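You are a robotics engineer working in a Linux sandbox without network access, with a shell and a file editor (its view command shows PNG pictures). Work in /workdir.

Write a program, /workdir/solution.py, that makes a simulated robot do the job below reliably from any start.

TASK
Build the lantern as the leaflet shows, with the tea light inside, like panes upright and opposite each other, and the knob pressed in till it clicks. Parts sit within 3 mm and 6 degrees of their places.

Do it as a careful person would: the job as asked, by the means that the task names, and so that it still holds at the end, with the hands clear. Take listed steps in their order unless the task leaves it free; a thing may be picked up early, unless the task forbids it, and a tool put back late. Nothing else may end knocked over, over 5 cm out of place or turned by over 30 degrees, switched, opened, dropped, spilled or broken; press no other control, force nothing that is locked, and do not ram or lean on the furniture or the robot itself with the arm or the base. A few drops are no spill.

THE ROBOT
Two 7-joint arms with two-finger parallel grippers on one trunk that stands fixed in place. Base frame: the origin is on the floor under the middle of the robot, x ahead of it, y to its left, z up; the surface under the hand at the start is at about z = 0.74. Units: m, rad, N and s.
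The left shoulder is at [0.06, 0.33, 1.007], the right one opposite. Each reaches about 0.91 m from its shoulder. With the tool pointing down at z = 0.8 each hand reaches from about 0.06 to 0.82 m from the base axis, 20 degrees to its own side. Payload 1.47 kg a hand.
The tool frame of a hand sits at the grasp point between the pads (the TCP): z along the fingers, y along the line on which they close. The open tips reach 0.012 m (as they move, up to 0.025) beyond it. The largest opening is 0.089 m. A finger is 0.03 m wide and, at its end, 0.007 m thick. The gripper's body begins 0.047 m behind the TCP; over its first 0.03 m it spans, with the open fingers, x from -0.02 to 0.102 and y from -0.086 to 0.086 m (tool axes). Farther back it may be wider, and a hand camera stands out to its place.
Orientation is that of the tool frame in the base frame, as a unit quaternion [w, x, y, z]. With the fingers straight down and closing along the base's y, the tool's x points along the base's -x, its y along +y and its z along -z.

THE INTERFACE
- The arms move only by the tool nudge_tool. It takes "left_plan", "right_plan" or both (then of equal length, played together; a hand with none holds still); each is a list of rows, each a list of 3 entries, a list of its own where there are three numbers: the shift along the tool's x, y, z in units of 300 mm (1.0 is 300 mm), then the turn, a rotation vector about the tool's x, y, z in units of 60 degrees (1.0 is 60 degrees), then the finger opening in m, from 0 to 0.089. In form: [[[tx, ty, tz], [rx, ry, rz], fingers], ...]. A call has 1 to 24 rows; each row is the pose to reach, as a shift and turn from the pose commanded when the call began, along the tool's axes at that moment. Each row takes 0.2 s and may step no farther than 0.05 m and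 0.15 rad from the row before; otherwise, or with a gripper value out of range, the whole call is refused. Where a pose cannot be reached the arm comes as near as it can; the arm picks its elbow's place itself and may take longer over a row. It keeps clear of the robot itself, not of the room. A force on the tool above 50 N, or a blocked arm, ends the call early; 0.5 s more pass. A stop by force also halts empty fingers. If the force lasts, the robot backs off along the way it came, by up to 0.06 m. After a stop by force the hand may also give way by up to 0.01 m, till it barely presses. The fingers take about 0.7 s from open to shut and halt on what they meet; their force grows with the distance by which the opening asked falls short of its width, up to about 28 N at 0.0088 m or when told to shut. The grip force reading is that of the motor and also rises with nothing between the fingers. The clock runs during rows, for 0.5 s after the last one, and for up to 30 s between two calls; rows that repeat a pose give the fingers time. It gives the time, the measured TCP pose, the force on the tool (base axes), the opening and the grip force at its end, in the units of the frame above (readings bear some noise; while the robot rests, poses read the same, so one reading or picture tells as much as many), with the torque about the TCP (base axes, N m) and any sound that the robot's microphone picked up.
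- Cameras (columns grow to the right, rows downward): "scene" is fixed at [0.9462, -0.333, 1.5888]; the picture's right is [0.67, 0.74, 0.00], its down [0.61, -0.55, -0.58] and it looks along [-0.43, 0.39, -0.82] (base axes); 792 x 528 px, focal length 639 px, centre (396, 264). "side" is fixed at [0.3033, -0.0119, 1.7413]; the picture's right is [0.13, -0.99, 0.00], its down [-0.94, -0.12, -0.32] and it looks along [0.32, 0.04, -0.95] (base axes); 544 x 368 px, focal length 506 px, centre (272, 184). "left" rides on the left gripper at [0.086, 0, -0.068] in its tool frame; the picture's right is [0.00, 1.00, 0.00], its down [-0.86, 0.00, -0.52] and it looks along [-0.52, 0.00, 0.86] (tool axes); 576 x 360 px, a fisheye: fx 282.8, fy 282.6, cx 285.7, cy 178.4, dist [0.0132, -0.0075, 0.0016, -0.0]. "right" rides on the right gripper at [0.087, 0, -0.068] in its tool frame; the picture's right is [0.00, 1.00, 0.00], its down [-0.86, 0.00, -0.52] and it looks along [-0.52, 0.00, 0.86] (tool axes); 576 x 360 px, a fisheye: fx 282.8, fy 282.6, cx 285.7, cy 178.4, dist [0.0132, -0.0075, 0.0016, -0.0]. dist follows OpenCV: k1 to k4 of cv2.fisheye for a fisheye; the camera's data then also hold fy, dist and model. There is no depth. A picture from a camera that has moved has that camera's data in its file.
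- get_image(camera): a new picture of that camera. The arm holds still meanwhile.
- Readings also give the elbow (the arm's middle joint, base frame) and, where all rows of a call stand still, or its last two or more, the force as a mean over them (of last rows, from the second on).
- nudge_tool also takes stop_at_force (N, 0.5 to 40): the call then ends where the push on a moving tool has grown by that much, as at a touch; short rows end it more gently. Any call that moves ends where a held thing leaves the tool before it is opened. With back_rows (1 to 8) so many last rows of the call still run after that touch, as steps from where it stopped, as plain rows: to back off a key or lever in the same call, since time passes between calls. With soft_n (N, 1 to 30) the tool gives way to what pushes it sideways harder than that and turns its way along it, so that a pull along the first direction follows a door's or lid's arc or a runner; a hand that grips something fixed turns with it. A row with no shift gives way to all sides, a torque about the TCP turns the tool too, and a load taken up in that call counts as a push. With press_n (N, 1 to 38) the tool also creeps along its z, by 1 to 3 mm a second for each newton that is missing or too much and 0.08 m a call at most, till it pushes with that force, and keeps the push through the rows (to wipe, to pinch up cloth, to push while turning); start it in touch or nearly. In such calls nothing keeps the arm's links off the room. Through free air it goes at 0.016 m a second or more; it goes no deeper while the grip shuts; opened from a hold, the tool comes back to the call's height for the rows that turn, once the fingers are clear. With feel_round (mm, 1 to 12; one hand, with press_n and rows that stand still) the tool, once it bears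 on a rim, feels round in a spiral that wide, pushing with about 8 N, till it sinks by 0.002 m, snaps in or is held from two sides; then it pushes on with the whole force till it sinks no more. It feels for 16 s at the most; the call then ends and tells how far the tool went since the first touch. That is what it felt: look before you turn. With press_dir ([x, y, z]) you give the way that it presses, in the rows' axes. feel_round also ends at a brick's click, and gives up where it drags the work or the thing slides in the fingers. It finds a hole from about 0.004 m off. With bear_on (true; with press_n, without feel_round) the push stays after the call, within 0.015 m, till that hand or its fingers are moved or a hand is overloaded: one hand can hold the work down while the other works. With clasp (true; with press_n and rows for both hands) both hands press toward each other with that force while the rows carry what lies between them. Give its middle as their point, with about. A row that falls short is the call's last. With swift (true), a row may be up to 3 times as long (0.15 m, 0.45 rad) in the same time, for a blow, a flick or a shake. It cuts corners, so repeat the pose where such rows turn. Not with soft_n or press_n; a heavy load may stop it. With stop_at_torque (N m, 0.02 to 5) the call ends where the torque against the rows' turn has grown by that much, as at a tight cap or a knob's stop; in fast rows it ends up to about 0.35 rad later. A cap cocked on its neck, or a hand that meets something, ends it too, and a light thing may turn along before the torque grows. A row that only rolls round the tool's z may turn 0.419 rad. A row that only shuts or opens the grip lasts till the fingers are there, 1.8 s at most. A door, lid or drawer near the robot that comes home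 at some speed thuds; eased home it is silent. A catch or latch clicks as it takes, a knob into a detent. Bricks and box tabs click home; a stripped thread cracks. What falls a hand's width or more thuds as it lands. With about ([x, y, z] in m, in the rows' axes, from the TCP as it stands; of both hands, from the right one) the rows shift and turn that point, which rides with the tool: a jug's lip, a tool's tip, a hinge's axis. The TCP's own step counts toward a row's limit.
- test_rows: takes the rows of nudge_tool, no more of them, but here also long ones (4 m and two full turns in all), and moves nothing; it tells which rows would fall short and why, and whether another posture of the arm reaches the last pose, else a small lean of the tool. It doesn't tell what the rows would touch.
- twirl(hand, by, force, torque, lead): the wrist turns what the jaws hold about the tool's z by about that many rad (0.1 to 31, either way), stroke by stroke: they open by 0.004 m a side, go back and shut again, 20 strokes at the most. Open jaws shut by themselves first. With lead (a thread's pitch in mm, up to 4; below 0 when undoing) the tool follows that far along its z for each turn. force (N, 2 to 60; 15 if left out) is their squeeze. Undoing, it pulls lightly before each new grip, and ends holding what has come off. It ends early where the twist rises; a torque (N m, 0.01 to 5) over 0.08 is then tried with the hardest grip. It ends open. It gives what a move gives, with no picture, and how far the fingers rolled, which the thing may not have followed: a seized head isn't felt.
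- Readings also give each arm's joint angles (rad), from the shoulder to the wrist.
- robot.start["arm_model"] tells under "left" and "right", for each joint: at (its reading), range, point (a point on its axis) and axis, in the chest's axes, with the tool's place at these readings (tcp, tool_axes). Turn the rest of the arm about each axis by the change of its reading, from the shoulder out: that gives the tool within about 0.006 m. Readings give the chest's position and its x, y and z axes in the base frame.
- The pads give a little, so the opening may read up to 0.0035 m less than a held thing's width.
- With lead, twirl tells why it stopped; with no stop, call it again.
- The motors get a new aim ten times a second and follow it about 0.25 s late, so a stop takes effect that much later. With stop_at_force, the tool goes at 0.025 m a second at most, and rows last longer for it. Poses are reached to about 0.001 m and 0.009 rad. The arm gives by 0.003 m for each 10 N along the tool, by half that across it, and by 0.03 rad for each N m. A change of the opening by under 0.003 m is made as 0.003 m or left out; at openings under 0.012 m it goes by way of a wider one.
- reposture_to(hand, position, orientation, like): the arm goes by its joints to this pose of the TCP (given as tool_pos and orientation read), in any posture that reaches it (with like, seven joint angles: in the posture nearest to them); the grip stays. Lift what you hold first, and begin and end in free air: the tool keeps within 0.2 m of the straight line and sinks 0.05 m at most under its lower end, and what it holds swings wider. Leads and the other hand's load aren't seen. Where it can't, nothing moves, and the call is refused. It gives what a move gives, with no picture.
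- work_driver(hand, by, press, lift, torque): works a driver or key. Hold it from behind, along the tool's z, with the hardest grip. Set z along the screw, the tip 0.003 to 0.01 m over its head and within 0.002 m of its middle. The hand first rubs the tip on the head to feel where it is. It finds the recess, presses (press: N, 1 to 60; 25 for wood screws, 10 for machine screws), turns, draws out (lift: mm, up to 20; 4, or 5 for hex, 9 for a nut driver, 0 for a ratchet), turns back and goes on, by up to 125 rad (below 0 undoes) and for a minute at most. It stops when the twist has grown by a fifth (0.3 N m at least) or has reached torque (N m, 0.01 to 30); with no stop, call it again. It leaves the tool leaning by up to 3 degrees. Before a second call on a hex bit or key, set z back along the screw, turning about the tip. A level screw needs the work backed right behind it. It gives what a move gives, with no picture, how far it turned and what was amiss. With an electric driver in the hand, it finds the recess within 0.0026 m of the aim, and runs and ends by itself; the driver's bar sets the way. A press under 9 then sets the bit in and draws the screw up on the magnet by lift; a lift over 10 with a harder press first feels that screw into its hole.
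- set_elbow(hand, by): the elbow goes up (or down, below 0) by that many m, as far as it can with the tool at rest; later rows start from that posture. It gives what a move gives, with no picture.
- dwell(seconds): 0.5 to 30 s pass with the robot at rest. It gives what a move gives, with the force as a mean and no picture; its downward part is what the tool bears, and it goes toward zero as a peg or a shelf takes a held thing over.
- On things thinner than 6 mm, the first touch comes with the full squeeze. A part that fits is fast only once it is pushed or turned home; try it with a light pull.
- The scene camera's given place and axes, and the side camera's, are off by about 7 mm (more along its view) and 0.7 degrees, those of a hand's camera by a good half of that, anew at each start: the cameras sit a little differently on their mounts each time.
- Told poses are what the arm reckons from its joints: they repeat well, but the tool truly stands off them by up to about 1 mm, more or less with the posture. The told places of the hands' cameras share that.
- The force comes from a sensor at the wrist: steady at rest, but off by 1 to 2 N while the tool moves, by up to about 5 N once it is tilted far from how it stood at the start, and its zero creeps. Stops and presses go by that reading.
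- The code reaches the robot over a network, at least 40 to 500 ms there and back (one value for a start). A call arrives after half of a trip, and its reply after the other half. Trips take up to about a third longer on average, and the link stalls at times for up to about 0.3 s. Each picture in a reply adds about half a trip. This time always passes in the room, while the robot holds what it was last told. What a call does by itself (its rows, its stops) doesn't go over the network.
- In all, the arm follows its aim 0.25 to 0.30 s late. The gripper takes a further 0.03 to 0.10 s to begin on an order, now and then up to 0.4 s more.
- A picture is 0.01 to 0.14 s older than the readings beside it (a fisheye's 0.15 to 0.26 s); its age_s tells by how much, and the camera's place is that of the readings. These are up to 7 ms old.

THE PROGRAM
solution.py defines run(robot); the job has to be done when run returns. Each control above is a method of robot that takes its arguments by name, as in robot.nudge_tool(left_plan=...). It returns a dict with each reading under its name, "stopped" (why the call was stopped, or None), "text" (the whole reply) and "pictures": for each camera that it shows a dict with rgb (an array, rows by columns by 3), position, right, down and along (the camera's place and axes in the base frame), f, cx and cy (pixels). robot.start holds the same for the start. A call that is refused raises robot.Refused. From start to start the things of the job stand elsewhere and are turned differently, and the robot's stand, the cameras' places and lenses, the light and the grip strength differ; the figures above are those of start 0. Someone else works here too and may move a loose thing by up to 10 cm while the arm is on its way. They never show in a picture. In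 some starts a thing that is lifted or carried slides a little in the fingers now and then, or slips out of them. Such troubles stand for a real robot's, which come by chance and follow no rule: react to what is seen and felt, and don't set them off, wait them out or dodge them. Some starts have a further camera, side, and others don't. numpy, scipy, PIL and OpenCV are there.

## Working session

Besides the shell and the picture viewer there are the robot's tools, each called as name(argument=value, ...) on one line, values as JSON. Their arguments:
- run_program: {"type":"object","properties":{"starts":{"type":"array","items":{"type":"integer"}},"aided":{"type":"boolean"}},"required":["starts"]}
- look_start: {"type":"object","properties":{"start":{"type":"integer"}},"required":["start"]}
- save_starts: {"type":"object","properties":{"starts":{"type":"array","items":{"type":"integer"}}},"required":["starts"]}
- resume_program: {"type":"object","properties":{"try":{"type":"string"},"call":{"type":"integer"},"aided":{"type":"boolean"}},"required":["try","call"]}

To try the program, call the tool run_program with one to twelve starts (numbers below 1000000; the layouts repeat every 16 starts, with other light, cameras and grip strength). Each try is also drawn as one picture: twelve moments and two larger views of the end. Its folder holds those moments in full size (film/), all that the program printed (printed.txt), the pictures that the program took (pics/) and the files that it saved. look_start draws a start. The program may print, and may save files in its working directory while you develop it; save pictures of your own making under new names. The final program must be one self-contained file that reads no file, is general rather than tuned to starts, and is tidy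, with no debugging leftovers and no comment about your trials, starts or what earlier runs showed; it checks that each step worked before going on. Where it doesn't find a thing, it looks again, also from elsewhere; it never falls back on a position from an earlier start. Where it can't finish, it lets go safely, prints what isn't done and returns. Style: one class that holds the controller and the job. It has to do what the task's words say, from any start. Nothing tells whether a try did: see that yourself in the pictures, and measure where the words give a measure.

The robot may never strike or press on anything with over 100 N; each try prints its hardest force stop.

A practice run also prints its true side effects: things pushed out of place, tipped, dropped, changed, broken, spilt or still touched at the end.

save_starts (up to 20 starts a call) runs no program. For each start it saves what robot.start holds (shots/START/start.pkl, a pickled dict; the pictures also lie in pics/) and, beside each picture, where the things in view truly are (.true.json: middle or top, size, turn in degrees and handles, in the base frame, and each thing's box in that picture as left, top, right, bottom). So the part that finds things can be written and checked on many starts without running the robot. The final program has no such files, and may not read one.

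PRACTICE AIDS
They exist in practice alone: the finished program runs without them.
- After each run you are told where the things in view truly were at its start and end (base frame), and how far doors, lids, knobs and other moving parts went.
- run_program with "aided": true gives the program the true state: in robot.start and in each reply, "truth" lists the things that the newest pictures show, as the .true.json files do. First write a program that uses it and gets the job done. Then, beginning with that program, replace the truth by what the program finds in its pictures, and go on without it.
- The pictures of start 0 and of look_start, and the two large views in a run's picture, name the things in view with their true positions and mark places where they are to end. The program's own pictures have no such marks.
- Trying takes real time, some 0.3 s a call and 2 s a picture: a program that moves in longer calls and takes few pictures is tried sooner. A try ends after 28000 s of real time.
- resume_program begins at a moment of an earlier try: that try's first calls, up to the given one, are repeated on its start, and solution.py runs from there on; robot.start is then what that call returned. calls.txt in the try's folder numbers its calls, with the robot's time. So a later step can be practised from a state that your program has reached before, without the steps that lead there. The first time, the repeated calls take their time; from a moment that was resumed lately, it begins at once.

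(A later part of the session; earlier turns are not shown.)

```bash
cd /workdir; cat src/25_kinds.py src/30_vision.py
```

```text
def pinch(point, yaws, width, bites, spare=16, swings=range(-180, 180, 10), cost=0):
    """Grasps about a point of a part: the tool's pose in the part's frame, for each way round, swing and depth."""
    return [Record(tool=pose(point) @ yawed(yaw) @ pose(turn=(0, 180 + swing, 0)) @ raised(bite - finger_tip(width)),
                   width=width, opening=min(89, width + spare), cost=cost + 9 * rank)
            for yaw in yaws for swing in swings for rank, bite in enumerate(bites)]


def finger_tip(opening):
    """How far the finger tips reach beyond the grasp point."""
    return np.sqrt(55 ** 2 - (opening / 2 - 9) ** 2) - 30


def lying(turn, height, span, step):
    return [(yawed(yaw) @ pose(turn=turn), height and TABLE + height) for yaw in np.arange(0, span, step)]


def kind(count, rests, fallen=(), grasps=(), turns=(0,), depth=0, play=0.0):
    """count of such things, their attitudes as laid out and as fallen, their grasps, the turns that leave them
    looking the same, how deep they go into their seat and how much sideways play they have there."""
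    return Record(count=count, rests=rests, fallen=list(fallen), grasps=grasps, turns=turns, depth=depth, play=play)


UPRIGHT, QUARTERS, ALL_ROUND = (0, 0, 0), range(0, 360, 90), range(0, 360, 15)
PANE = kind(2, lying(UPRIGHT, 5, 180, 4), lying((90, 0, 0), 1.5, 180, 4),
            pinch((0, 0, 90), (0, 180), 3, (18, 10), 20) + pinch((0, 0, 30), (90, 270), 73, (0.9,), cost=20),
            (0, 180), 113, 0.6)
KINDS = {
    'frame': kind(1, lying(UPRIGHT, 14, 90, 5), lying(UPRIGHT, 0.01, 90, 5),
                  [g for at, yaws in (((0, 43.45), (0, 180)), ((0, -43.45), (0, 180)), ((43.45, 0), (90, 270)), ((-43.45, 0), (90, 270)))
                   for g in pinch((*at, 3.5), yaws, 32, (2.6, 0), 14, (-10, 0, 10))], QUARTERS, 9, 1.6),
    'base': kind(1, lying(UPRIGHT, 0.01, 90, 5), (),
                 [g for at, yaws in (((0, 36.6), (0, 180)), ((0, -36.6), (0, 180)), ((36.6, 0), (90, 270)), ((-36.6, 0), (90, 270)))
                  for g in pinch((*at, 10), yaws, 46.5, (2.5, 0), 7, (-10, 0, 10))], QUARTERS),
    'post': kind(4, lying(UPRIGHT, 16, 90, 15), lying((0, 90, 0), 9, 180, 4),
                 pinch((0, 0, 95), QUARTERS, 18, (20, 12, 7)) + pinch((0, 0, 35), QUARTERS, 18, (12, 7), cost=20),
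                 (0,), 8, 1.0),
    'red pane': PANE,
    'green pane': PANE,
    'roof': kind(1, lying(UPRIGHT, 6, 90, 8), lying((180, 0, 0), 34, 90, 8),
                 pinch((0, 0, 26), QUARTERS, 26, (6.5, 3, 0), 20), QUARTERS, 6, 1.4),
    'tea light': kind(1, lying(UPRIGHT, 0.01, 1, 1), lying((0, 90, 0), 19, 360, 15),
                      pinch((0, 0, 14), ALL_ROUND, 38, (4, 0), 18, range(-180, 180, 15)), ALL_ROUND, 8, 1.6),
    'knob': kind(1, lying((0, 79, 0), 5.4, 360, 12), lying((180, 0, 0), 24, 1, 1),
                 pinch((0, 0, 19), range(0, 360, 30), 18, (7.5, 5), 14), ALL_ROUND, 6, 0.8),
    'post block': kind(1, lying(UPRIGHT, 0.01, 180, 3)),
    'pane block': kind(1, lying(UPRIGHT, 0.01, 180, 4)),
    'frame rest': kind(0, lying(UPRIGHT, 0.01, 180, 6)),
}
# The leaflet's steps: each part and its place on the base. A post's grooves face its own x and y.
LEAFLET = [('tea light', raised(6)),
           *[('post', yawed(90 * k, (*at, 14))) for k, at in enumerate(CORNERS)],
           *[('red pane', yawed(0, (0, y, 14))) for y in (-42, 42)],
           *[('green pane', yawed(90, (x, 0, 14))) for x in (-42, 42)],
           ('frame', raised(118)), ('roof', raised(125)), ('knob', raised(159))]


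FINGER = shape((slab(30, 7, -19, 0, (0, 3.5)), BLACK, BLACK), (slab(30, 12.5, -43, -19, (0, 6.25)), BLACK, BLACK),
               (slab(30, 16, -43, -42, (0, 8)) + slab(30, 43, -70, -62, (0, 21.5)), BLACK, BLACK))
PALM = shape((slab(42, 104, -80, -47), BLACK, BLACK), (slab(84, 116, -160, -75, corner=20), BLACK, BLACK),
             (slab(32, 50, -135, -80, (-50, 0)), BLACK, BLACK), (lathed((52, -300), (52, -160), sides=8), BLACK, BLACK))
CAMERA = shape((slab(84, 70, -115, -47, (62, 0)), BLACK, BLACK))


def gripper(tool, opening, camera=True):
    finger = pose((0, opening / 2, finger_tip(opening)))
    pieces = [(FINGER, tool @ finger), (FINGER, tool @ yawed(180) @ finger), (PALM, tool)] + [(CAMERA, tool)] * camera
    return [Record(shape=form, pose=where) for form, where in pieces]


def sigmoid(x):
    return 1 / (1 + np.exp(-np.clip(x, -30, 30)))


def read_colours(view, rgb):
    """Gives a view its picture, balanced on the table's colour, and each pixel's likeness to each material."""
    height, width = rgb.shape[:2]
    eye = view.pose[:3, 3]
    rays = rays_of(view, np.stack(np.mgrid[1:height:3, 1:width:3][::-1], -1))
    hidden = np.isfinite(cast(view.rig, eye, rays.reshape(-1, 3))[0]).reshape(rays.shape[:2])
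    hidden |= rays @ view.pose[:3, 2] < 0.5
    ground = eye + rays * ((TABLE - eye[2]) / np.minimum(rays[..., 2:], -0.01))
    smooth = cv2.GaussianBlur(rgb.astype(np.float32), (0, 0), 0.8) + 0.5
    logs = np.log(smooth[1::3, 1::3])
    chroma, tint = logs[..., ::2] - logs[..., 1:2], np.array([0.02, -0.1])
    bare = ~hidden & (logs[..., 1] > np.percentile(logs[..., 1], 90) - 0.9)
    near = bare & (abs(ground[..., 0] - 570) < 200) & (abs(ground[..., 1]) < 600)
    for window in (0.11, 0.05, 0.03):
        alike = norm(chroma - tint, axis=-1) < window
        alike &= near if (near & alike).sum() > 300 else bare
        tint = np.median(chroma[alike], 0) if alike.any() else tint
    table = np.exp((np.median(logs[..., 1][alike]) if alike.any() else 5) + np.insert(tint, 1, 0)).astype(np.float32)
    view.image = rgb / table
    view.hidden = cv2.resize(ndimage.binary_dilation(hidden).astype(np.uint8), (width, height)) > 0
    logs = np.log(smooth / table + 0.05)
    level = logs[..., 1]
    r, b = logs[..., 0] - level, logs[..., 2] - level
    red, green = sigmoid((r + 0.55 * b - 0.27) / 0.025), sigmoid((-r - 0.15 * b - 0.07) / 0.015)
    brass = sigmoid((-b - 0.39) / 0.03) * sigmoid((level + 0.95) / 0.08) * (1 - green)
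    wood = sigmoid((r - 0.3 * b - 0.125) / 0.018) * (1 - red) * (1 - green) * (1 - brass)
    pale = sigmoid((level - 3 * b - 3.45 * r + 0.48) / 0.08)
    black = sigmoid((-level - 1.75) / 0.12)
    plain = np.clip(1 - wood - red - green - brass, 0, 1) * sigmoid((level + 1) / 0.1)
    weight = cv2.resize(plain, None, fx=0.25, fy=0.25, interpolation=cv2.INTER_AREA) + 1e-4
    around = cv2.GaussianBlur(weight * cv2.resize(level, weight.shape[::-1]), (0, 0), 7) / cv2.GaussianBlur(weight, (0, 0), 7)
    white = plain * sigmoid((level - cv2.resize(around, (width, height)) + 3 * (r + b) - 0.14) / 0.05)
    view.belief = np.stack([wood * pale, wood * (1 - pale) * (1 - black), red, green, white, brass, plain, black], -1)


def in_picture(view, pixels, margin=4):
    return ((pixels > margin) & (pixels < np.array(view.image.shape[1::-1]) - 1 - margin)).all(-1)


def look_up(table, pixels, *channel):
    columns = np.clip(pixels[..., 0].round().astype(int), 0, table.shape[1] - 1)
    return table[(np.clip(pixels[..., 1].round().astype(int), 0, table.shape[0] - 1), columns, *channel)]


def expected_edges(view, thing, scenery):
    """The edge samples of a thing that part two materials in a view: points, normals and the two colours."""
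    eye, edges = view.pose[:3, 3], thing.shape.edges
    sight = moved(inv(thing.pose), eye) - edges[:, :3]
    first, second = (sight * edges[:, 6:9]).sum(1) > 0, (sight * edges[:, 9:12]).sum(1) > 0
    edges = edges[(first != second) | (first & (edges[:, 12] != edges[:, 13]))]
    points = moved(thing.pose, edges[:, :3])
    pixels = project(view, points)
    along = project(view, moved(thing.pose, edges[:, :3] + 0.2 * edges[:, 3:6])) - pixels
    keep = in_picture(view, pixels, 6)
    points, pixels, normals = points[keep], pixels[keep], unit(along[keep])[:, ::-1] * (1, -1)
    probes = pixels[:, None] + np.array([0, -2.0, -0.5, 0.5, 2.0])[:, None] * normals[:, None]
    depth, colour = (a.reshape(-1, 5) for a in cast(scenery + view.rig, eye, rays_of(view, probes).reshape(-1, 3)))
    keep = ((depth[:, 0] > norm(points - eye, axis=1) - 0.7) & (colour[:, 1] == colour[:, 2])
            & (colour[:, 3] == colour[:, 4]) & (colour[:, 2] != colour[:, 3]) & (colour[:, 2:4].min(1) < PLAIN))
    return points[keep], normals[keep], colour[keep, 2:4]


def trace_edges(view, pixels, normals, colours, reach):
    """Seeks each edge along its normal: the offset in pixels, its likeness to the one expected, its bright side."""
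    steps = np.arange(-reach - 2, reach + 2.1, 0.5)
    line = pixels[:, None] + steps[:, None] * normals[:, None]
    profile = sum(sample(view.image, line + k * normals[:, None, ::-1] * (1, -1)) for k in (-1, 0, 1)) / 3
    slope = ndimage.gaussian_filter1d(profile, 1.3, axis=1, order=1, mode='nearest')
    strength = norm(slope, axis=2)
    before, after = (look_up(view.belief, line, colours[:, k:k + 1]) for k in (0, 1))
    known = colours < PLAIN
    likeness = np.maximum((before[:, :-8] - before[:, 8:]) * known[:, :1], (after[:, 8:] - after[:, :-8]) * known[:, 1:])
    middle = strength[:, 4:-4]
    peaks = (middle >= strength[:, 3:-5]) & (middle >= strength[:, 5:-3])
    score = np.clip(likeness, 0, 1) * peaks * np.sqrt(middle) * np.exp(-0.5 * (steps[4:-4] / (reach + 1)) ** 2)
    rows, best = np.arange(len(pixels)), score.argmax(1)
    a, b, c = (strength[rows, best + k] for k in (3, 4, 5))
    offset = steps[best + 4] + 0.25 * np.clip((a - c) / np.minimum(a - 2 * b + c, -1e-9), -1, 1)
    return offset, (likeness * peaks)[rows, best], np.sign(slope[rows, best + 4].sum(1))


def fit(group, scenery, views, spread, reaches=(6, 3, 2), axes=None, mount=None):
    """Moves a group of things as one until their edges lie on those in the views.

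    spread is the doubt about the present pose: shifts and turns in the given axes. With mount, the
    camera's seat on the hand is adjusted as well. Returns the share of edge samples that agree.
    """
    if axes is None:
        axes = pose(moved(group[0].pose, group[0].shape.middle))
    scenery = group + [t for t in scenery if not any(t is g for g in group)]
    starts = [inv(axes) @ thing.pose for thing in group]
    stiffness = 1 / np.r_[spread, 0.3, (4, 4, 8, 0.8, 0.8, 0.8) if mount is not None else [1e-6] * 6] ** 2
    state, support = np.zeros(13), 0.0
    for reach in reaches:
        centre, marks = axes @ pose(state[:3], state[3:6]), []
        for view in views:
            found = [expected_edges(view, thing, scenery) for thing in group]
            points, normals, colours = (np.concatenate(column) for column in zip(*found))
            if len(points) > 3:
                pixels = project(view, points)
                offset, likeness, bright = trace_edges(view, pixels, normals, colours, reach)
                marks.append((view, moved(inv(centre), points), normals, (pixels * normals).sum(1) + offset,
                              np.clip(likeness * 2 - 0.3, 0, 1), bright))
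        if not marks:
            return 0.0
        for scale in np.geomspace(reach / 2, reach / 5, 4):
            matrix, vector, agree = np.diag(stiffness), -stiffness * state, []
            for view, local, normals, seen, trust, bright in marks:
                points = moved(centre, local)
                across = (project(view, points + 0.1 * np.eye(4, 3, -1)[:, None]) * normals).sum(2)
                miss, gradient = seen - across[0] - state[6] * bright, (across[1:] - across[0]).T / 0.1
                levers = [np.radians(np.cross(points - about[:3, 3], gradient)) for about in (centre, view.pose)]
                rows = np.c_[gradient @ axes[:3, :3], levers[0] @ axes[:3, :3], bright,
                             -gradient @ view.pose[:3, :3], -levers[1] @ view.pose[:3, :3]]
                weight = trust / (1 + (miss / scale) ** 2) ** 1.5 * min(1, 25 / len(miss)) / 0.2 ** 2
                matrix += rows.T @ (rows * weight[:, None])
                vector += rows.T @ (miss * weight)
                agree.append((trust > 0.3) & (abs(miss) < 1.1))
            state += np.linalg.solve(matrix, vector)
            centre, support = axes @ pose(state[:3], state[3:6]), np.concatenate(agree)
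            for view in views if mount is not None else ():
                view.pose = view.told @ mount @ pose(state[7:10], state[10:])
        for thing, start in zip(group, starts):
            thing.pose = centre @ start
    if mount is not None:
        mount[:] = mount @ pose(state[7:10], state[10:])
    return support.sum() / (len(support) + 4)


def visible(view, points, scenery):
    sight = points - view.pose[:3, 3]
    return in_picture(view, project(view, points)) & (
        cast(scenery + view.rig, view.pose[:3, 3], unit(sight))[0] > norm(sight, axis=1) - 1)


def filling(thing, scenery, views):
    """The share of a thing's visible skin that has the colour it should have."""
    chosen = np.flatnonzero(thing.shape.tints < PLAIN)[:250]
    points, total, count = moved(thing.pose, thing.shape.skin[chosen]), 0.0, 1.0
    for view in views:
        facing = -(unit(points - view.pose[:3, 3]) * (thing.shape.normals[chosen] @ thing.pose[:3, :3].T)).sum(1)
        weight = np.clip(facing, 0, 1) * visible(view, points, scenery + [thing])
        total += weight @ look_up(view.belief, project(view, points), thing.shape.tints[chosen])
        count += weight.sum()
    return total / count


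def carve(views, low, high, step=4.0):
    """For each cell of a block of space and each material: how well all views agree that it is there."""
    cells = np.stack(np.meshgrid(*[np.arange(a, b, step, np.float32) for a, b in zip(low, high)], indexing='ij'), -1)
    points = cells.reshape(-1, 3)
    total, count = np.zeros((len(points), PLAIN), np.float32), np.zeros(len(points), np.float32)
    for view in views:
        shown = np.stack([cv2.dilate(view.belief[..., k], np.ones((3, 3))) for k in range(PLAIN)], -1)
        evidence = np.log(np.minimum(shown + 0.2 * (1 - view.belief[..., PLAIN:BLACK]) + 0.02, 1))
        near = np.flatnonzero(norm(points - view.pose[:3, 3], axis=1) < 600)
        pixels = project(view, points[near])
        seen = in_picture(view, pixels, 1) & ~look_up(view.hidden, pixels)
        total[near[seen]] += look_up(evidence, pixels[seen])
        count[near[seen]] += 1
    agreement = np.exp(total / np.maximum(count, 1)[:, None]) * (count[:, None] >= 2)
    return Record(points=points, agreement=agreement, size=np.array(cells.shape[:3]), low=np.array(low), step=step)


def outline_scores(form, poses, views):
    """For many poses of a shape: how well its outline parts its own colour from the rest in the views."""
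    probes, total, count = form.probes, 0.0, 25.0
    colours = probes[:, 15].astype(int)
    for view in views:
        eye = np.einsum('hji,hj->hi', poses[:, :3, :3], view.pose[:3, 3] - poses[:, :3, 3])
        first, second = (eye @ n.T > (n * probes[:, 6:9]).sum(1) for n in (probes[:, 9:12], probes[:, 12:15]))
        rows, columns = np.nonzero(np.where(probes[:, 16] > 0, first, first != second) & (norm(eye, axis=1) < 620)[:, None])
        inner, outer = (project(view, (probes[:, k:k + 3] @ poses[:, :3, :3].transpose(0, 2, 1))[rows, columns]
                                + poses[rows, :3, 3]) for k in (0, 3))
        seen = in_picture(view, outer, 1) & ~look_up(view.hidden, inner)
        own = look_up(view.belief, inner, colours[columns])
        total += np.bincount(rows, seen * own * (1 - 0.9 * look_up(view.belief, outer, colours[columns])), len(poses))
        count += np.bincount(rows, seen, len(poses))
    return total / count


def propose(space, form, attitudes):
    """Poses at which a shape lies within carved space; attitudes are (turn, height of its origin or None)."""
    tints = [tint for tint in np.unique(form.tints)[::-1] if tint < PLAIN]
    draw = np.random.default_rng(0)
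    inner = np.concatenate([draw.choice(np.flatnonzero(form.tints == tint), 50 // len(tints)) for tint in tints])
    strides = np.array([space.size[1] * space.size[2], space.size[2], 1])
    seeds = np.flatnonzero(space.agreement[:, tints[0]] > 0.4)
    cells, poses, scores = np.stack(np.unravel_index(seeds, space.size), 1), [np.zeros((0, 4, 4))], [[]]
    for turn, height in attitudes:
        offsets = moved(turn, form.skin[inner])
        origins = space.points[seeds] - offsets[0]
        if height is None:
            chosen = np.flatnonzero(abs(origins[:, 2] + moved(turn, form.skin[:200])[:, 2].min() - TABLE - 10) < 15)
            chosen = chosen[::len(chosen) // 300 + 1]
        else:
            chosen = np.flatnonzero(abs(origins[:, 2] - height) <= space.step / 2)
            origins[:, 2] = height
        at = cells[chosen, None] + ((offsets - offsets[0]) / space.step).round().astype(int)
        score = space.agreement[np.clip(at, 0, space.size - 1) @ strides, form.tints[inner]].mean(1)
        poses.append(np.tile(turn, ((score > 0.35).sum(), 1, 1)))
        poses[-1][:, :3, 3] = origins[chosen[score > 0.35]]
        scores.append(score[score > 0.35])
    scores = np.concatenate(scores)
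    return np.concatenate(poses)[np.argsort(-scores - 0.25 * draw.random(len(scores)))[:2500]]


def best_poses(form, poses, views, count, jitter):
    """The few distinct poses that suit the views best, each improved by random trials of the given size."""
    draw, scores, result = np.random.default_rng(0), outline_scores(form, poses, views), []
    middles = poses[:, :3, :3] @ form.middle + poses[:, :3, 3]
    while len(result) < count and len(scores) and scores.max() > 0.08:
        best = poses[scores.argmax()]
        scores[norm(middles - moved(best, form.middle), axis=1) < 14] = 0
        for size in (1, 0.7, 0.4):
            steps = np.r_[np.zeros((1, 6)), draw.normal(size=(50, 6))] * jitter * size
            trials, middle = np.tile(np.eye(4), (len(steps), 1, 1)), pose(moved(best, form.middle))
            trials[:, :3, :3], trials[:, :3, 3] = Rotation.from_rotvec(steps[:, 3:], degrees=True).as_matrix(), steps[:, :3]
            trials = middle @ trials @ inv(middle) @ best
            marks = outline_scores(form, trials, views)
            best = trials[marks.argmax()]
        result.append((marks.max(), best))
    return [best for _, best in sorted(result, key=lambda entry: -entry[0])]


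def groove_turn(post, scenery, views):
    """The turn about a post's length that brings its own x and y onto its two grooved faces, and how sure that is."""
    across, heights, marks = np.arange(-6.5, 6.6, 0.5), np.arange(8, 100, 4.0), np.zeros(4)
    face = np.stack(np.broadcast_arrays(9.0, across, heights[:, None]), -1)
    for view, side in itertools.product(views, range(4)):
        frame = post.pose @ yawed(90 * side)
        points = moved(frame, face)
        sight = moved(inv(frame), view.pose[:3, 3]) - (9, 0, 70)
        clear = visible(view, points[:, 3::10].reshape(-1, 3), scenery).reshape(len(heights), -1).all(1)
        pixels = project(view, points[clear])
        if clear.sum() >= 5 and sight[0] > 0.15 * norm(sight) and sight[0] > 0.5 * abs(sight[1]):
            profile = np.log(np.maximum(sample(view.image, pixels), 0) + 0.05)
            flanks = profile[:, :5].mean(1, keepdims=True) + profile[:, -5:].mean(1, keepdims=True)
            stripe = norm(profile[:, 8:-8] - flanks / 2, axis=2).max(1)
            width = norm(pixels[:, -1] - pixels[:, 0], axis=1).mean()
            marks[side] += np.clip(np.log(np.median(stripe) / 0.13), -1, 1) * min(1, width / 16) ** 2
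    pairs = marks + np.roll(marks, -1)
    return 90 * pairs.argmax(), pairs.max() - np.sort(pairs)[-2]
```

```bash
cd /workdir; cat src/40_arm.py src/50_class.py
```

```text
def arm_of(start, hand):
    """The arm's kinematic chain in the base frame."""
    model, chest = start['arm_model'][hand], pose(np.array(start['chest position']) * 1000)
    chest[:3, :3] = np.array(start['chest axes']).T
    tool = pose(np.array(model['tcp']) * 1000)
    tool[:3, :3] = Rotation.from_matrix(np.array(model['tool_axes']).T).as_matrix()
    return Record(at=np.array(model['at']), limits=np.array(model['range']), tool=chest @ tool,
                  points=moved(chest, np.array(model['point']) * 1000), axes=unit(np.array(model['axis']) @ chest[:3, :3].T))


def forward(arm, joints):
    """Tool poses, joint places and joint axes for rows of joint angles."""
    turn, shift, points, axes = np.tile(np.eye(3), (len(joints), 1, 1)), 0, [], []
    for k in range(7):
        points.append(turn @ arm.points[k] + shift)
        axes.append(turn @ arm.axes[k])
        cross, angle = np.cross(np.eye(3), arm.axes[k]), (joints[:, k] - arm.at[k])[:, None, None]
        turn = turn @ (np.eye(3) + np.sin(angle) * cross + (1 - np.cos(angle)) * (cross @ cross))
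        shift = points[-1] - turn @ arm.points[k]
    tools = np.tile(np.eye(4), (len(joints), 1, 1))
    tools[:, :3, :3], tools[:, :3, 3] = turn @ arm.tool[:3, :3], turn @ arm.tool[:3, 3] + shift
    return tools, np.stack(points, 1), np.stack(axes, 1)


def solve_from(arm, goals, joints):
    """Joint angles for tool poses, sought from the given ones; rows are NaN where a pose is out of easy reach."""
    joints, ease = joints.copy(), np.array([1, 1, 0.05, 1, 0.6, 1, 1])
    for _ in range(22):
        tools, points, axes = forward(arm, joints)
        miss = np.c_[(goals - tools)[:, :3, 3] / 300,
                     np.radians(turn_of(goals[:, :3, :3] @ tools[:, :3, :3].transpose(0, 2, 1)))]
        rates = np.concatenate([np.cross(axes, tools[:, None, :3, 3] - points) / 300, axes], 2) * ease[:, None]
        step = ease * (rates @ np.linalg.solve(rates.transpose(0, 2, 1) @ rates + 3e-4 * np.eye(6), miss[..., None]))[..., 0]
        joints += step / np.maximum(1, abs(step).max(1, keepdims=True) / 0.4)
        joints[:, 3] = np.maximum(joints[:, 3], 0.5)
    good = (norm(miss, axis=1) < 0.003) & (joints[:, 3] > 0.62)
    good &= ((joints > arm.limits[:, 0] + 0.12) & (joints < arm.limits[:, 1] - 0.12)).all(1)
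    return np.where(good[:, None], joints, np.nan)


def solve(arm, goals):
    """Joint angles for tool poses with the elbow up, trying a few postures in turn."""
    result = np.full((len(goals), 7), np.nan)
    outward = goals[:, :3, 3] - 200 * goals[:, :3, 2] - arm.points[0]
    for swivel, wrist in ((0, 0), (0, 1.1), (0, -1.1), (0.6, 0), (-0.6, 0)):
        todo = np.flatnonzero(np.isnan(result[:, 0]) & (norm(outward, axis=1) < 790))
        if len(todo):
            joints = np.tile([0, 0.3, swivel, 1.7, wrist, 1.0, 0], (len(todo), 1))
            joints[:, 0] = np.arctan2(outward[todo, 1], outward[todo, 0]) * np.sign(arm.axes[0, 2]) - swivel
            tools, _, axes = forward(arm, joints)
            twist = Rotation.from_matrix(goals[todo, :3, :3] @ tools[:, :3, :3].transpose(0, 2, 1)).as_quat(True)
            joints[:, 6] = 2 * np.arctan2((twist[:, :3] * axes[:, 6]).sum(1), twist[:, 3])
            result[todo] = solve_from(arm, goals[todo], joints)
    return result


def strain(joints):
    """The cost of postures: stretched, twisted or near the end of the wrist's turn."""
    return (25 * np.maximum(0, 0.95 - joints[..., 3]) + 5 * abs(joints[..., 2]) + 3 * abs(joints[..., 4])
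            + 15 * np.maximum(0, abs(joints[..., 6]) - 2.5))


def downward(yaw, pitch=0, at=(0, 0, 0)):
    """A tool pose with the fingers down; at yaw 0 its camera is on the robot's side."""
    return yawed(yaw, at) @ pose(turn=(0, 180 + pitch, 0))


def lean_of(tools):
    return np.degrees(np.arccos(np.clip(-tools[..., 2, 2], -1, 1)))


def gap_between(pieces, obstacles, limit=30.0):
    """The least distance from some things to the table and to other things."""
    gap = limit
    for piece in pieces:
        form, centre = piece.shape, moved(piece.pose, piece.shape.middle)
        if centre[2] - form.radius < TABLE + gap:
            gap = min(gap, (form.skin @ piece.pose[2, :3]).min() + piece.pose[2, 3] - TABLE)
        for other in obstacles:
            if norm(moved(other.pose, other.shape.middle) - centre) < form.radius + other.shape.radius + gap:
                points = moved(inv(piece.pose) @ other.pose, other.shape.skin)
                points = points[((points > form.low - limit) & (points < form.high + limit)).all(1)]
                gap = min(gap, distance(form, points).min()) if len(points) else gap
    return gap


def overreach(pieces):
    """How far things reach into the back of the table, where the leaflet and the boxes stand."""
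    points = np.vstack([moved(piece.pose, piece.shape.skin[:150]) for piece in pieces])
    return max(0, (points[:, 0] - 770 - 0.35 * (points[:, 2] - TABLE))[points[:, 2] < TABLE + 290].max(initial=0))


class LanternBuilder:
    """Drives the robot through the leaflet. A step that goes wrong raises RuntimeError and is begun afresh."""

    def __init__(self, robot):
        self.robot, self.reading = robot, robot.start
        self.arms = {hand: arm_of(robot.start, hand) for hand in HANDS}
        self.aim = {hand: self.tool(hand) for hand in HANDS}
        self.jaws = {hand: min(89.0, self.width(hand)) for hand in HANDS}
        self.mount = {hand: np.eye(4) for hand in HANDS}
        self.held = dict.fromkeys(HANDS)
        self.things, self.base, self.clicked = [], None, False
        self.slots = [Record(kind=name, pose=where, part=None) for name, where in LEAFLET]

    # ---- Readings and motion

    def tool(self, hand):
        result = pose(np.array(self.reading[hand + '_tool_pos']) * 1000)
        result[:3, :3] = Rotation.from_quat(np.roll(self.reading[hand + '_orientation'], -1)).as_matrix()
        return result

    def width(self, hand):
        return self.reading[hand + '_width'] * 1000

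    def joints(self, hand):
        return np.array(self.reading[hand + '_joint angles'])

    def note(self, hand, reading, goal):
        """Takes in the reply to a move. Returns whether the hand got to its goal."""
        self.reading = reading
        error = inv(goal) @ self.tool(hand)
        arrived = not reading['stopped'] and norm(error[:3, 3]) < 4 and norm(turn_of(error)) < 2.5
        self.aim[hand] = goal @ pose(error[:3, 3] / 2, turn_of(error) / 2) if arrived else self.tool(hand)
        for side, part in self.held.items():
            if part is not None and self.width(side) < max(part.width - 6, 1):
                self.held[side] = None
                self.things = [thing for thing in self.things if thing is not part]
                raise RuntimeError(f'the {part.kind} slipped out of the fingers')
            if part is not None:
                part.pose = self.tool(side) @ part.grip
        return arrived

    def follow(self, hand, way, **options):
        """Leads a hand through a list of poses. Returns whether it got to the last."""
        for first in range(0, len(way), 24):
            rows = inv(self.aim[hand]) @ np.array(way[first:first + 24])
            plan = [[(row[:3, 3] / 300).tolist(), (turn_of(row) / 60).tolist(), self.jaws[hand] / 1000] for row in rows]
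            reading = self.robot.nudge_tool(**{hand + '_plan': plan}, **options)
            if not self.note(hand, reading, self.aim[hand] @ rows[-1]):
                return False
        return True

    def line(self, start, goal, step):
        turn, shift = turn_of(inv(start) @ goal), (goal - start)[:3, 3]
        count = int(max(norm(shift) / step, norm(turn) / 6)) + 1
        return [pose(shift * share) @ start @ pose(turn=turn * share) for share in np.arange(1, count + 1) / count]

    def straight(self, hand, goal, step=15, **options):
        way = self.line(self.aim[hand], goal, step)
        return self.follow(hand, way + way[-1:] * (not options), **options)

    def set_jaws(self, hand, opening):
        self.jaws[hand] = float(opening)
        self.follow(hand, [self.aim[hand]] * 3)

    def reposture(self, hand, goal, joints):
        reading = self.robot.reposture_to(
            hand=hand, position=(goal[:3, 3] / 1000).tolist(), like=joints.tolist(),
            orientation=np.roll(Rotation.from_matrix(goal[:3, :3]).as_quat(), 1).tolist())
        return self.note(hand, reading, goal) and self.straight(hand, goal)

    # ---- Keeping clear

    def scenery(self, without=None):
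        return [thing for thing in self.things if thing is not without]

    def obstacles(self, hand, without=None):
        other = HANDS[hand == 'left']
        return [thing for thing in self.scenery(without) if thing is not self.held[hand]] + gripper(
            self.tool(other), self.width(other))

    def clearance(self, hand, tool, opening):
        part = self.held[hand]
        load = [Record(shape=part.shape, pose=tool @ part.grip)] if part else []
        return gap_between(gripper(tool, self.width(hand) if part else opening) + load, self.obstacles(hand))

    def route(self, hand, goal):
        """The lowest clear way to a pose, as tool poses, and the posture at its end."""
        arm, start, now = self.arms[hand], self.tool(hand), self.joints(hand)
        ends = np.r_[solve(arm, goal[None]), solve_from(arm, goal[None], now[None])]
        costs = np.nan_to_num(strain(ends) + 2 * abs(ends - now).max(1), nan=1e9)
        opening = max(self.width(hand), self.jaws[hand])
        margin = min(18, *[self.clearance(hand, tool, opening) - 2 for tool in (start, goal)])
        for end in ends[np.argsort(costs)][np.sort(costs) < 1e9]:
            for level in min(start[2, 3], goal[2, 3]) + np.array([0, 20, 45, 75, 110, 160, 220, 290]):
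                stops = [now, self.aloft(arm, start, now, level), self.aloft(arm, goal, end, level), end]
                joints = np.vstack([np.linspace(a, b, int(abs(b - a).max() / 0.02) + 2) for a, b in zip(stops, stops[1:])]
                                   ) if not np.isnan(stops).any() else None
                if joints is None:
                    continue
                way = [start]
                for tool in forward(arm, joints)[0]:
                    if norm((tool - way[-1])[:3, 3]) > 18 or norm(turn_of(inv(tool) @ way[-1])) > 3.6:
                        way.append(tool)
                if all(self.clearance(hand, tool, opening) >= margin and overreach(gripper(tool, opening)) < 25 + max(
                        overreach(gripper(end_tool, opening)) for end_tool in (start, goal)) for tool in way):
                    return way[1:] + [goal, goal], end
        raise RuntimeError(f'the {hand} hand has no clear way')

    def aloft(self, arm, tool, joints, level):
        """The posture for a pose raised to a level, drawn towards the shoulder as far as its reach demands."""
        if tool[2, 3] >= level:
            return joints
        inward = unit((arm.points[0] - tool[:3, 3]) * (1, 1, 0))
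        trials = np.array([pose(inward * pull) @ raised(level - tool[2, 3]) @ tool for pull in range(0, 150, 15)])
        found = solve_from(arm, trials, np.tile(joints, (len(trials), 1)))
        return found[np.isnan(found[:, 0]).argmin()]

    def travel(self, hand, goal):
        way, posture = self.route(hand, goal)
        arrived = self.follow(hand, way)
        if not arrived and self.clearance(hand, self.tool(hand), self.jaws[hand]) < 10:
            raise RuntimeError(f'the {hand} hand was stopped on its way')
        drift = abs(self.joints(hand) - posture)[[1, 3, 5]].max()
        if (not arrived or drift > 0.15) and not self.reposture(hand, goal, posture):
            raise RuntimeError(f'the {hand} hand did not get where it should')

    def resting_pose(self, hand):
        side = 1 if hand == 'left' else -1
        return downward(180 + 60 * side, 0, (370, 540 * side, TABLE + 320))

    def park(self, hand):
        if norm((self.tool(hand) - self.resting_pose(hand))[:3, 3]) > 20:
            self.travel(hand, self.resting_pose(hand))

    # ---- Looking

    def look(self, hand):
        picture = self.robot.get_image(camera=hand)['pictures'][hand]
        told = pose(np.array(picture['position']) * 1000)
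        told[:3, :3] = Rotation.from_matrix(np.array([picture[k] for k in ('right', 'down', 'along')]).T).as_matrix()
        view = Record(hand=hand, told=told, pose=told @ self.mount[hand], lens=np.r_[picture['dist'][::-1], 1],
                      focal=np.array([picture['f'], picture['fy']]), centre=np.array([picture['cx'], picture['cy']]),
                      rig=[piece for side in HANDS for piece in gripper(self.tool(side), self.width(side), side != hand)])
        read_colours(view, picture['rgb'])
        return view

    def observe(self, hand, target, ranges, wanted=(), floor=0):
        """Pictures of a point from one range after another, from directions as unlike as can be had cheaply.

        wanted are points that should be in plain sight; floor is the least height of the hand.
        """
        arm, views = self.arms[hand], []
        sight = np.array([-0.42, 0, 0.91])
        if self.held[hand] is None:
            self.jaws[hand] = 89.0
        for span in ranges:
            tools = np.array([downward(yaw, pitch, target) @ pose((-86, 0, 68) - sight * span * factor)
                              for yaw in range(0, 360, 20) for pitch in (12, 0, -14) for factor in (1, 1.25)])
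            postures = solve(arm, tools)
            eyes = tools[:, :3] @ (86, 0, -68, 1)
            costs = strain(postures) + 9 * abs(postures - self.joints(hand)).max(1) + 40 * np.log(norm(eyes - target, axis=1))
            for view in views:
                apart = np.degrees(np.arccos(np.clip(unit(eyes - target) @ unit(view.pose[:3, 3] - target), -1, 1)))
                costs += 1.5 * np.maximum(0, 45 - apart)
            for k in np.flatnonzero(np.isfinite(costs)):
                if tools[k, 2, 3] < floor or self.clearance(hand, tools[k], 89) < 25 or overreach(gripper(tools[k], 89)) > 5:
                    costs[k] = np.nan
                elif len(wanted):
                    rays = wanted - eyes[k]
                    costs[k] += 90 * (cast(self.things, eyes[k], unit(rays))[0] < norm(rays, axis=1) - 25).mean()
            if np.isfinite(costs).any():
                self.travel(hand, tools[np.nanargmin(costs)])
                views.append(self.look(hand))
        return views

    def inspect(self, hand, thing, ranges=(190, 190)):
        return self.observe(hand, moved(thing.pose, thing.shape.middle), ranges, moved(thing.pose, thing.shape.skin[:25]))

    def overview(self, hand, places):
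        """Pictures of stretches of the table from high above."""
        side = 1 if hand == 'left' else -1
        self.park(HANDS[hand == 'left'])
        return [view for x, y in places
                for view in self.observe(hand, np.array([x, y * side, TABLE]), (400, 400), floor=TABLE + 270)]

    def new_thing(self, name, where, doubt):
        return Record(kind=name, shape=SHAPES[name], pose=where, doubt=doubt, known=False)

    def measure(self, thing, views, reaches=(5, 3, 2), doubt=None):
        """Refines a thing's pose. Returns how well it then agrees with the views, from 0 to 1."""
        views = [view for view in views if norm((view.pose - thing.pose)[:3, 3]) < 560]
        support = fit([thing], self.things, views, thing.doubt if doubt is None else doubt, reaches)
        return support * min(1, filling(thing, self.scenery(thing), views) / (0.4 if thing.kind == 'tea light' else 0.65))

    def overlaps(self, thing):
        points = moved(thing.pose, thing.shape.skin[:200])
        return any((distance(other.shape, moved(inv(other.pose), points)) < (3 if other.kind == thing.kind else -1)).mean() > 0.25
                   for other in self.things)

    def search(self, name, space, views, attitudes, doubt, count):
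        """Adds up to count things of a kind that show in the views and are not yet known."""
        form = SHAPES[name]
        poses = propose(space, form, attitudes)
        for other in self.things:
            if other.kind in (name, 'frame', 'base'):
                middles = poses[:, :3, :3] @ form.middle + poses[:, :3, 3]
                poses = poses[distance(other.shape, moved(inv(other.pose), middles)) > 8] if len(poses) else poses
        for where in best_poses(form, poses, views, count + 2, np.minimum(doubt, (2, 2, 2, 5, 5, 5))):
            thing = self.new_thing(name, where, doubt)
            if count and self.measure(thing, views, (4, 2.5, 2)) > 0.42 and not self.overlaps(thing):
                self.things.append(thing)
                count -= 1

    def missing(self, name):
        return KINDS[name].count - sum(thing.kind == name for thing in self.things)

    def take_stock(self, views):
        """Keeps the things that still show where they were and searches for all others."""
        if self.base is not None and any(thing is self.base for thing in self.things):
            fit(self.lantern(), self.things, views, (3, 3, 0.3, 0.1, 0.1, 3))
        for thing in list(self.things):
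            if thing.kind != 'frame rest' and not any(thing is part for part in self.held.values()):
                trial = Record(**vars(thing))
                self.things = self.scenery(thing)
                if self.measure(trial, views) > 0.4:
                    self.things.append(thing)
                    thing.pose = thing.pose if norm((trial.pose - thing.pose)[:3, 3]) < 2 else trial.pose
        space = carve(views, (340, -520, TABLE + 2), (860, 660, TABLE + 132))
        for name, spec in KINDS.items():
            if self.missing(name) > 0:
                lean = 2 if name.endswith(' pane') or name == 'knob' else 0.3
                self.search(name, space, views, spec.rests, (3, 3, 0.5, lean, lean, 8), self.missing(name))
        self.base = next((thing for thing in self.things if thing.kind == 'base'), None)

    def lantern(self):
        return [self.base] + [slot.part for slot in self.slots if slot.part is not None]

    def calibrate(self, views):
        """Finds how each camera really sits on its hand, from pictures of the base."""
        space = carve(views, (340, -520, TABLE + 14), (860, 660, TABLE + 15))
        form = SHAPES['base']
        bases = [self.new_thing('base', where, None)
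                 for where in best_poses(form, propose(space, form, KINDS['base'].rests), views, 4, (3, 3, 0, 0, 0, 3))]
        if not bases:
            raise RuntimeError('the base is not to be seen')
        base = max(bases, key=lambda b: outline_scores(form, b.pose[None], views)[0] * filling(b, [], views) ** 3)
        for hand in HANDS[::-1]:
            self.park(HANDS[hand == 'left'])
            close = self.observe(hand, moved(base.pose, (0, 0, 14)), (300, 240, 280, 240, 240), floor=TABLE + 175)
            mount = np.eye(4)
            fit([base], [], close, (8, 8, 0.3, 0.1, 0.1, 4), (14, 9, 5, 3, 2, 2), mount=mount)
            if min(fit([Record(**vars(base))], [], [view], [1e-3] * 6, (2,)) for view in close) < 0.6:
                raise RuntimeError('the pictures of the base disagree')
            self.mount[hand] = mount
            views += close[::2]
        for view in views:
            view.pose = view.told @ self.mount[view.hand]
```

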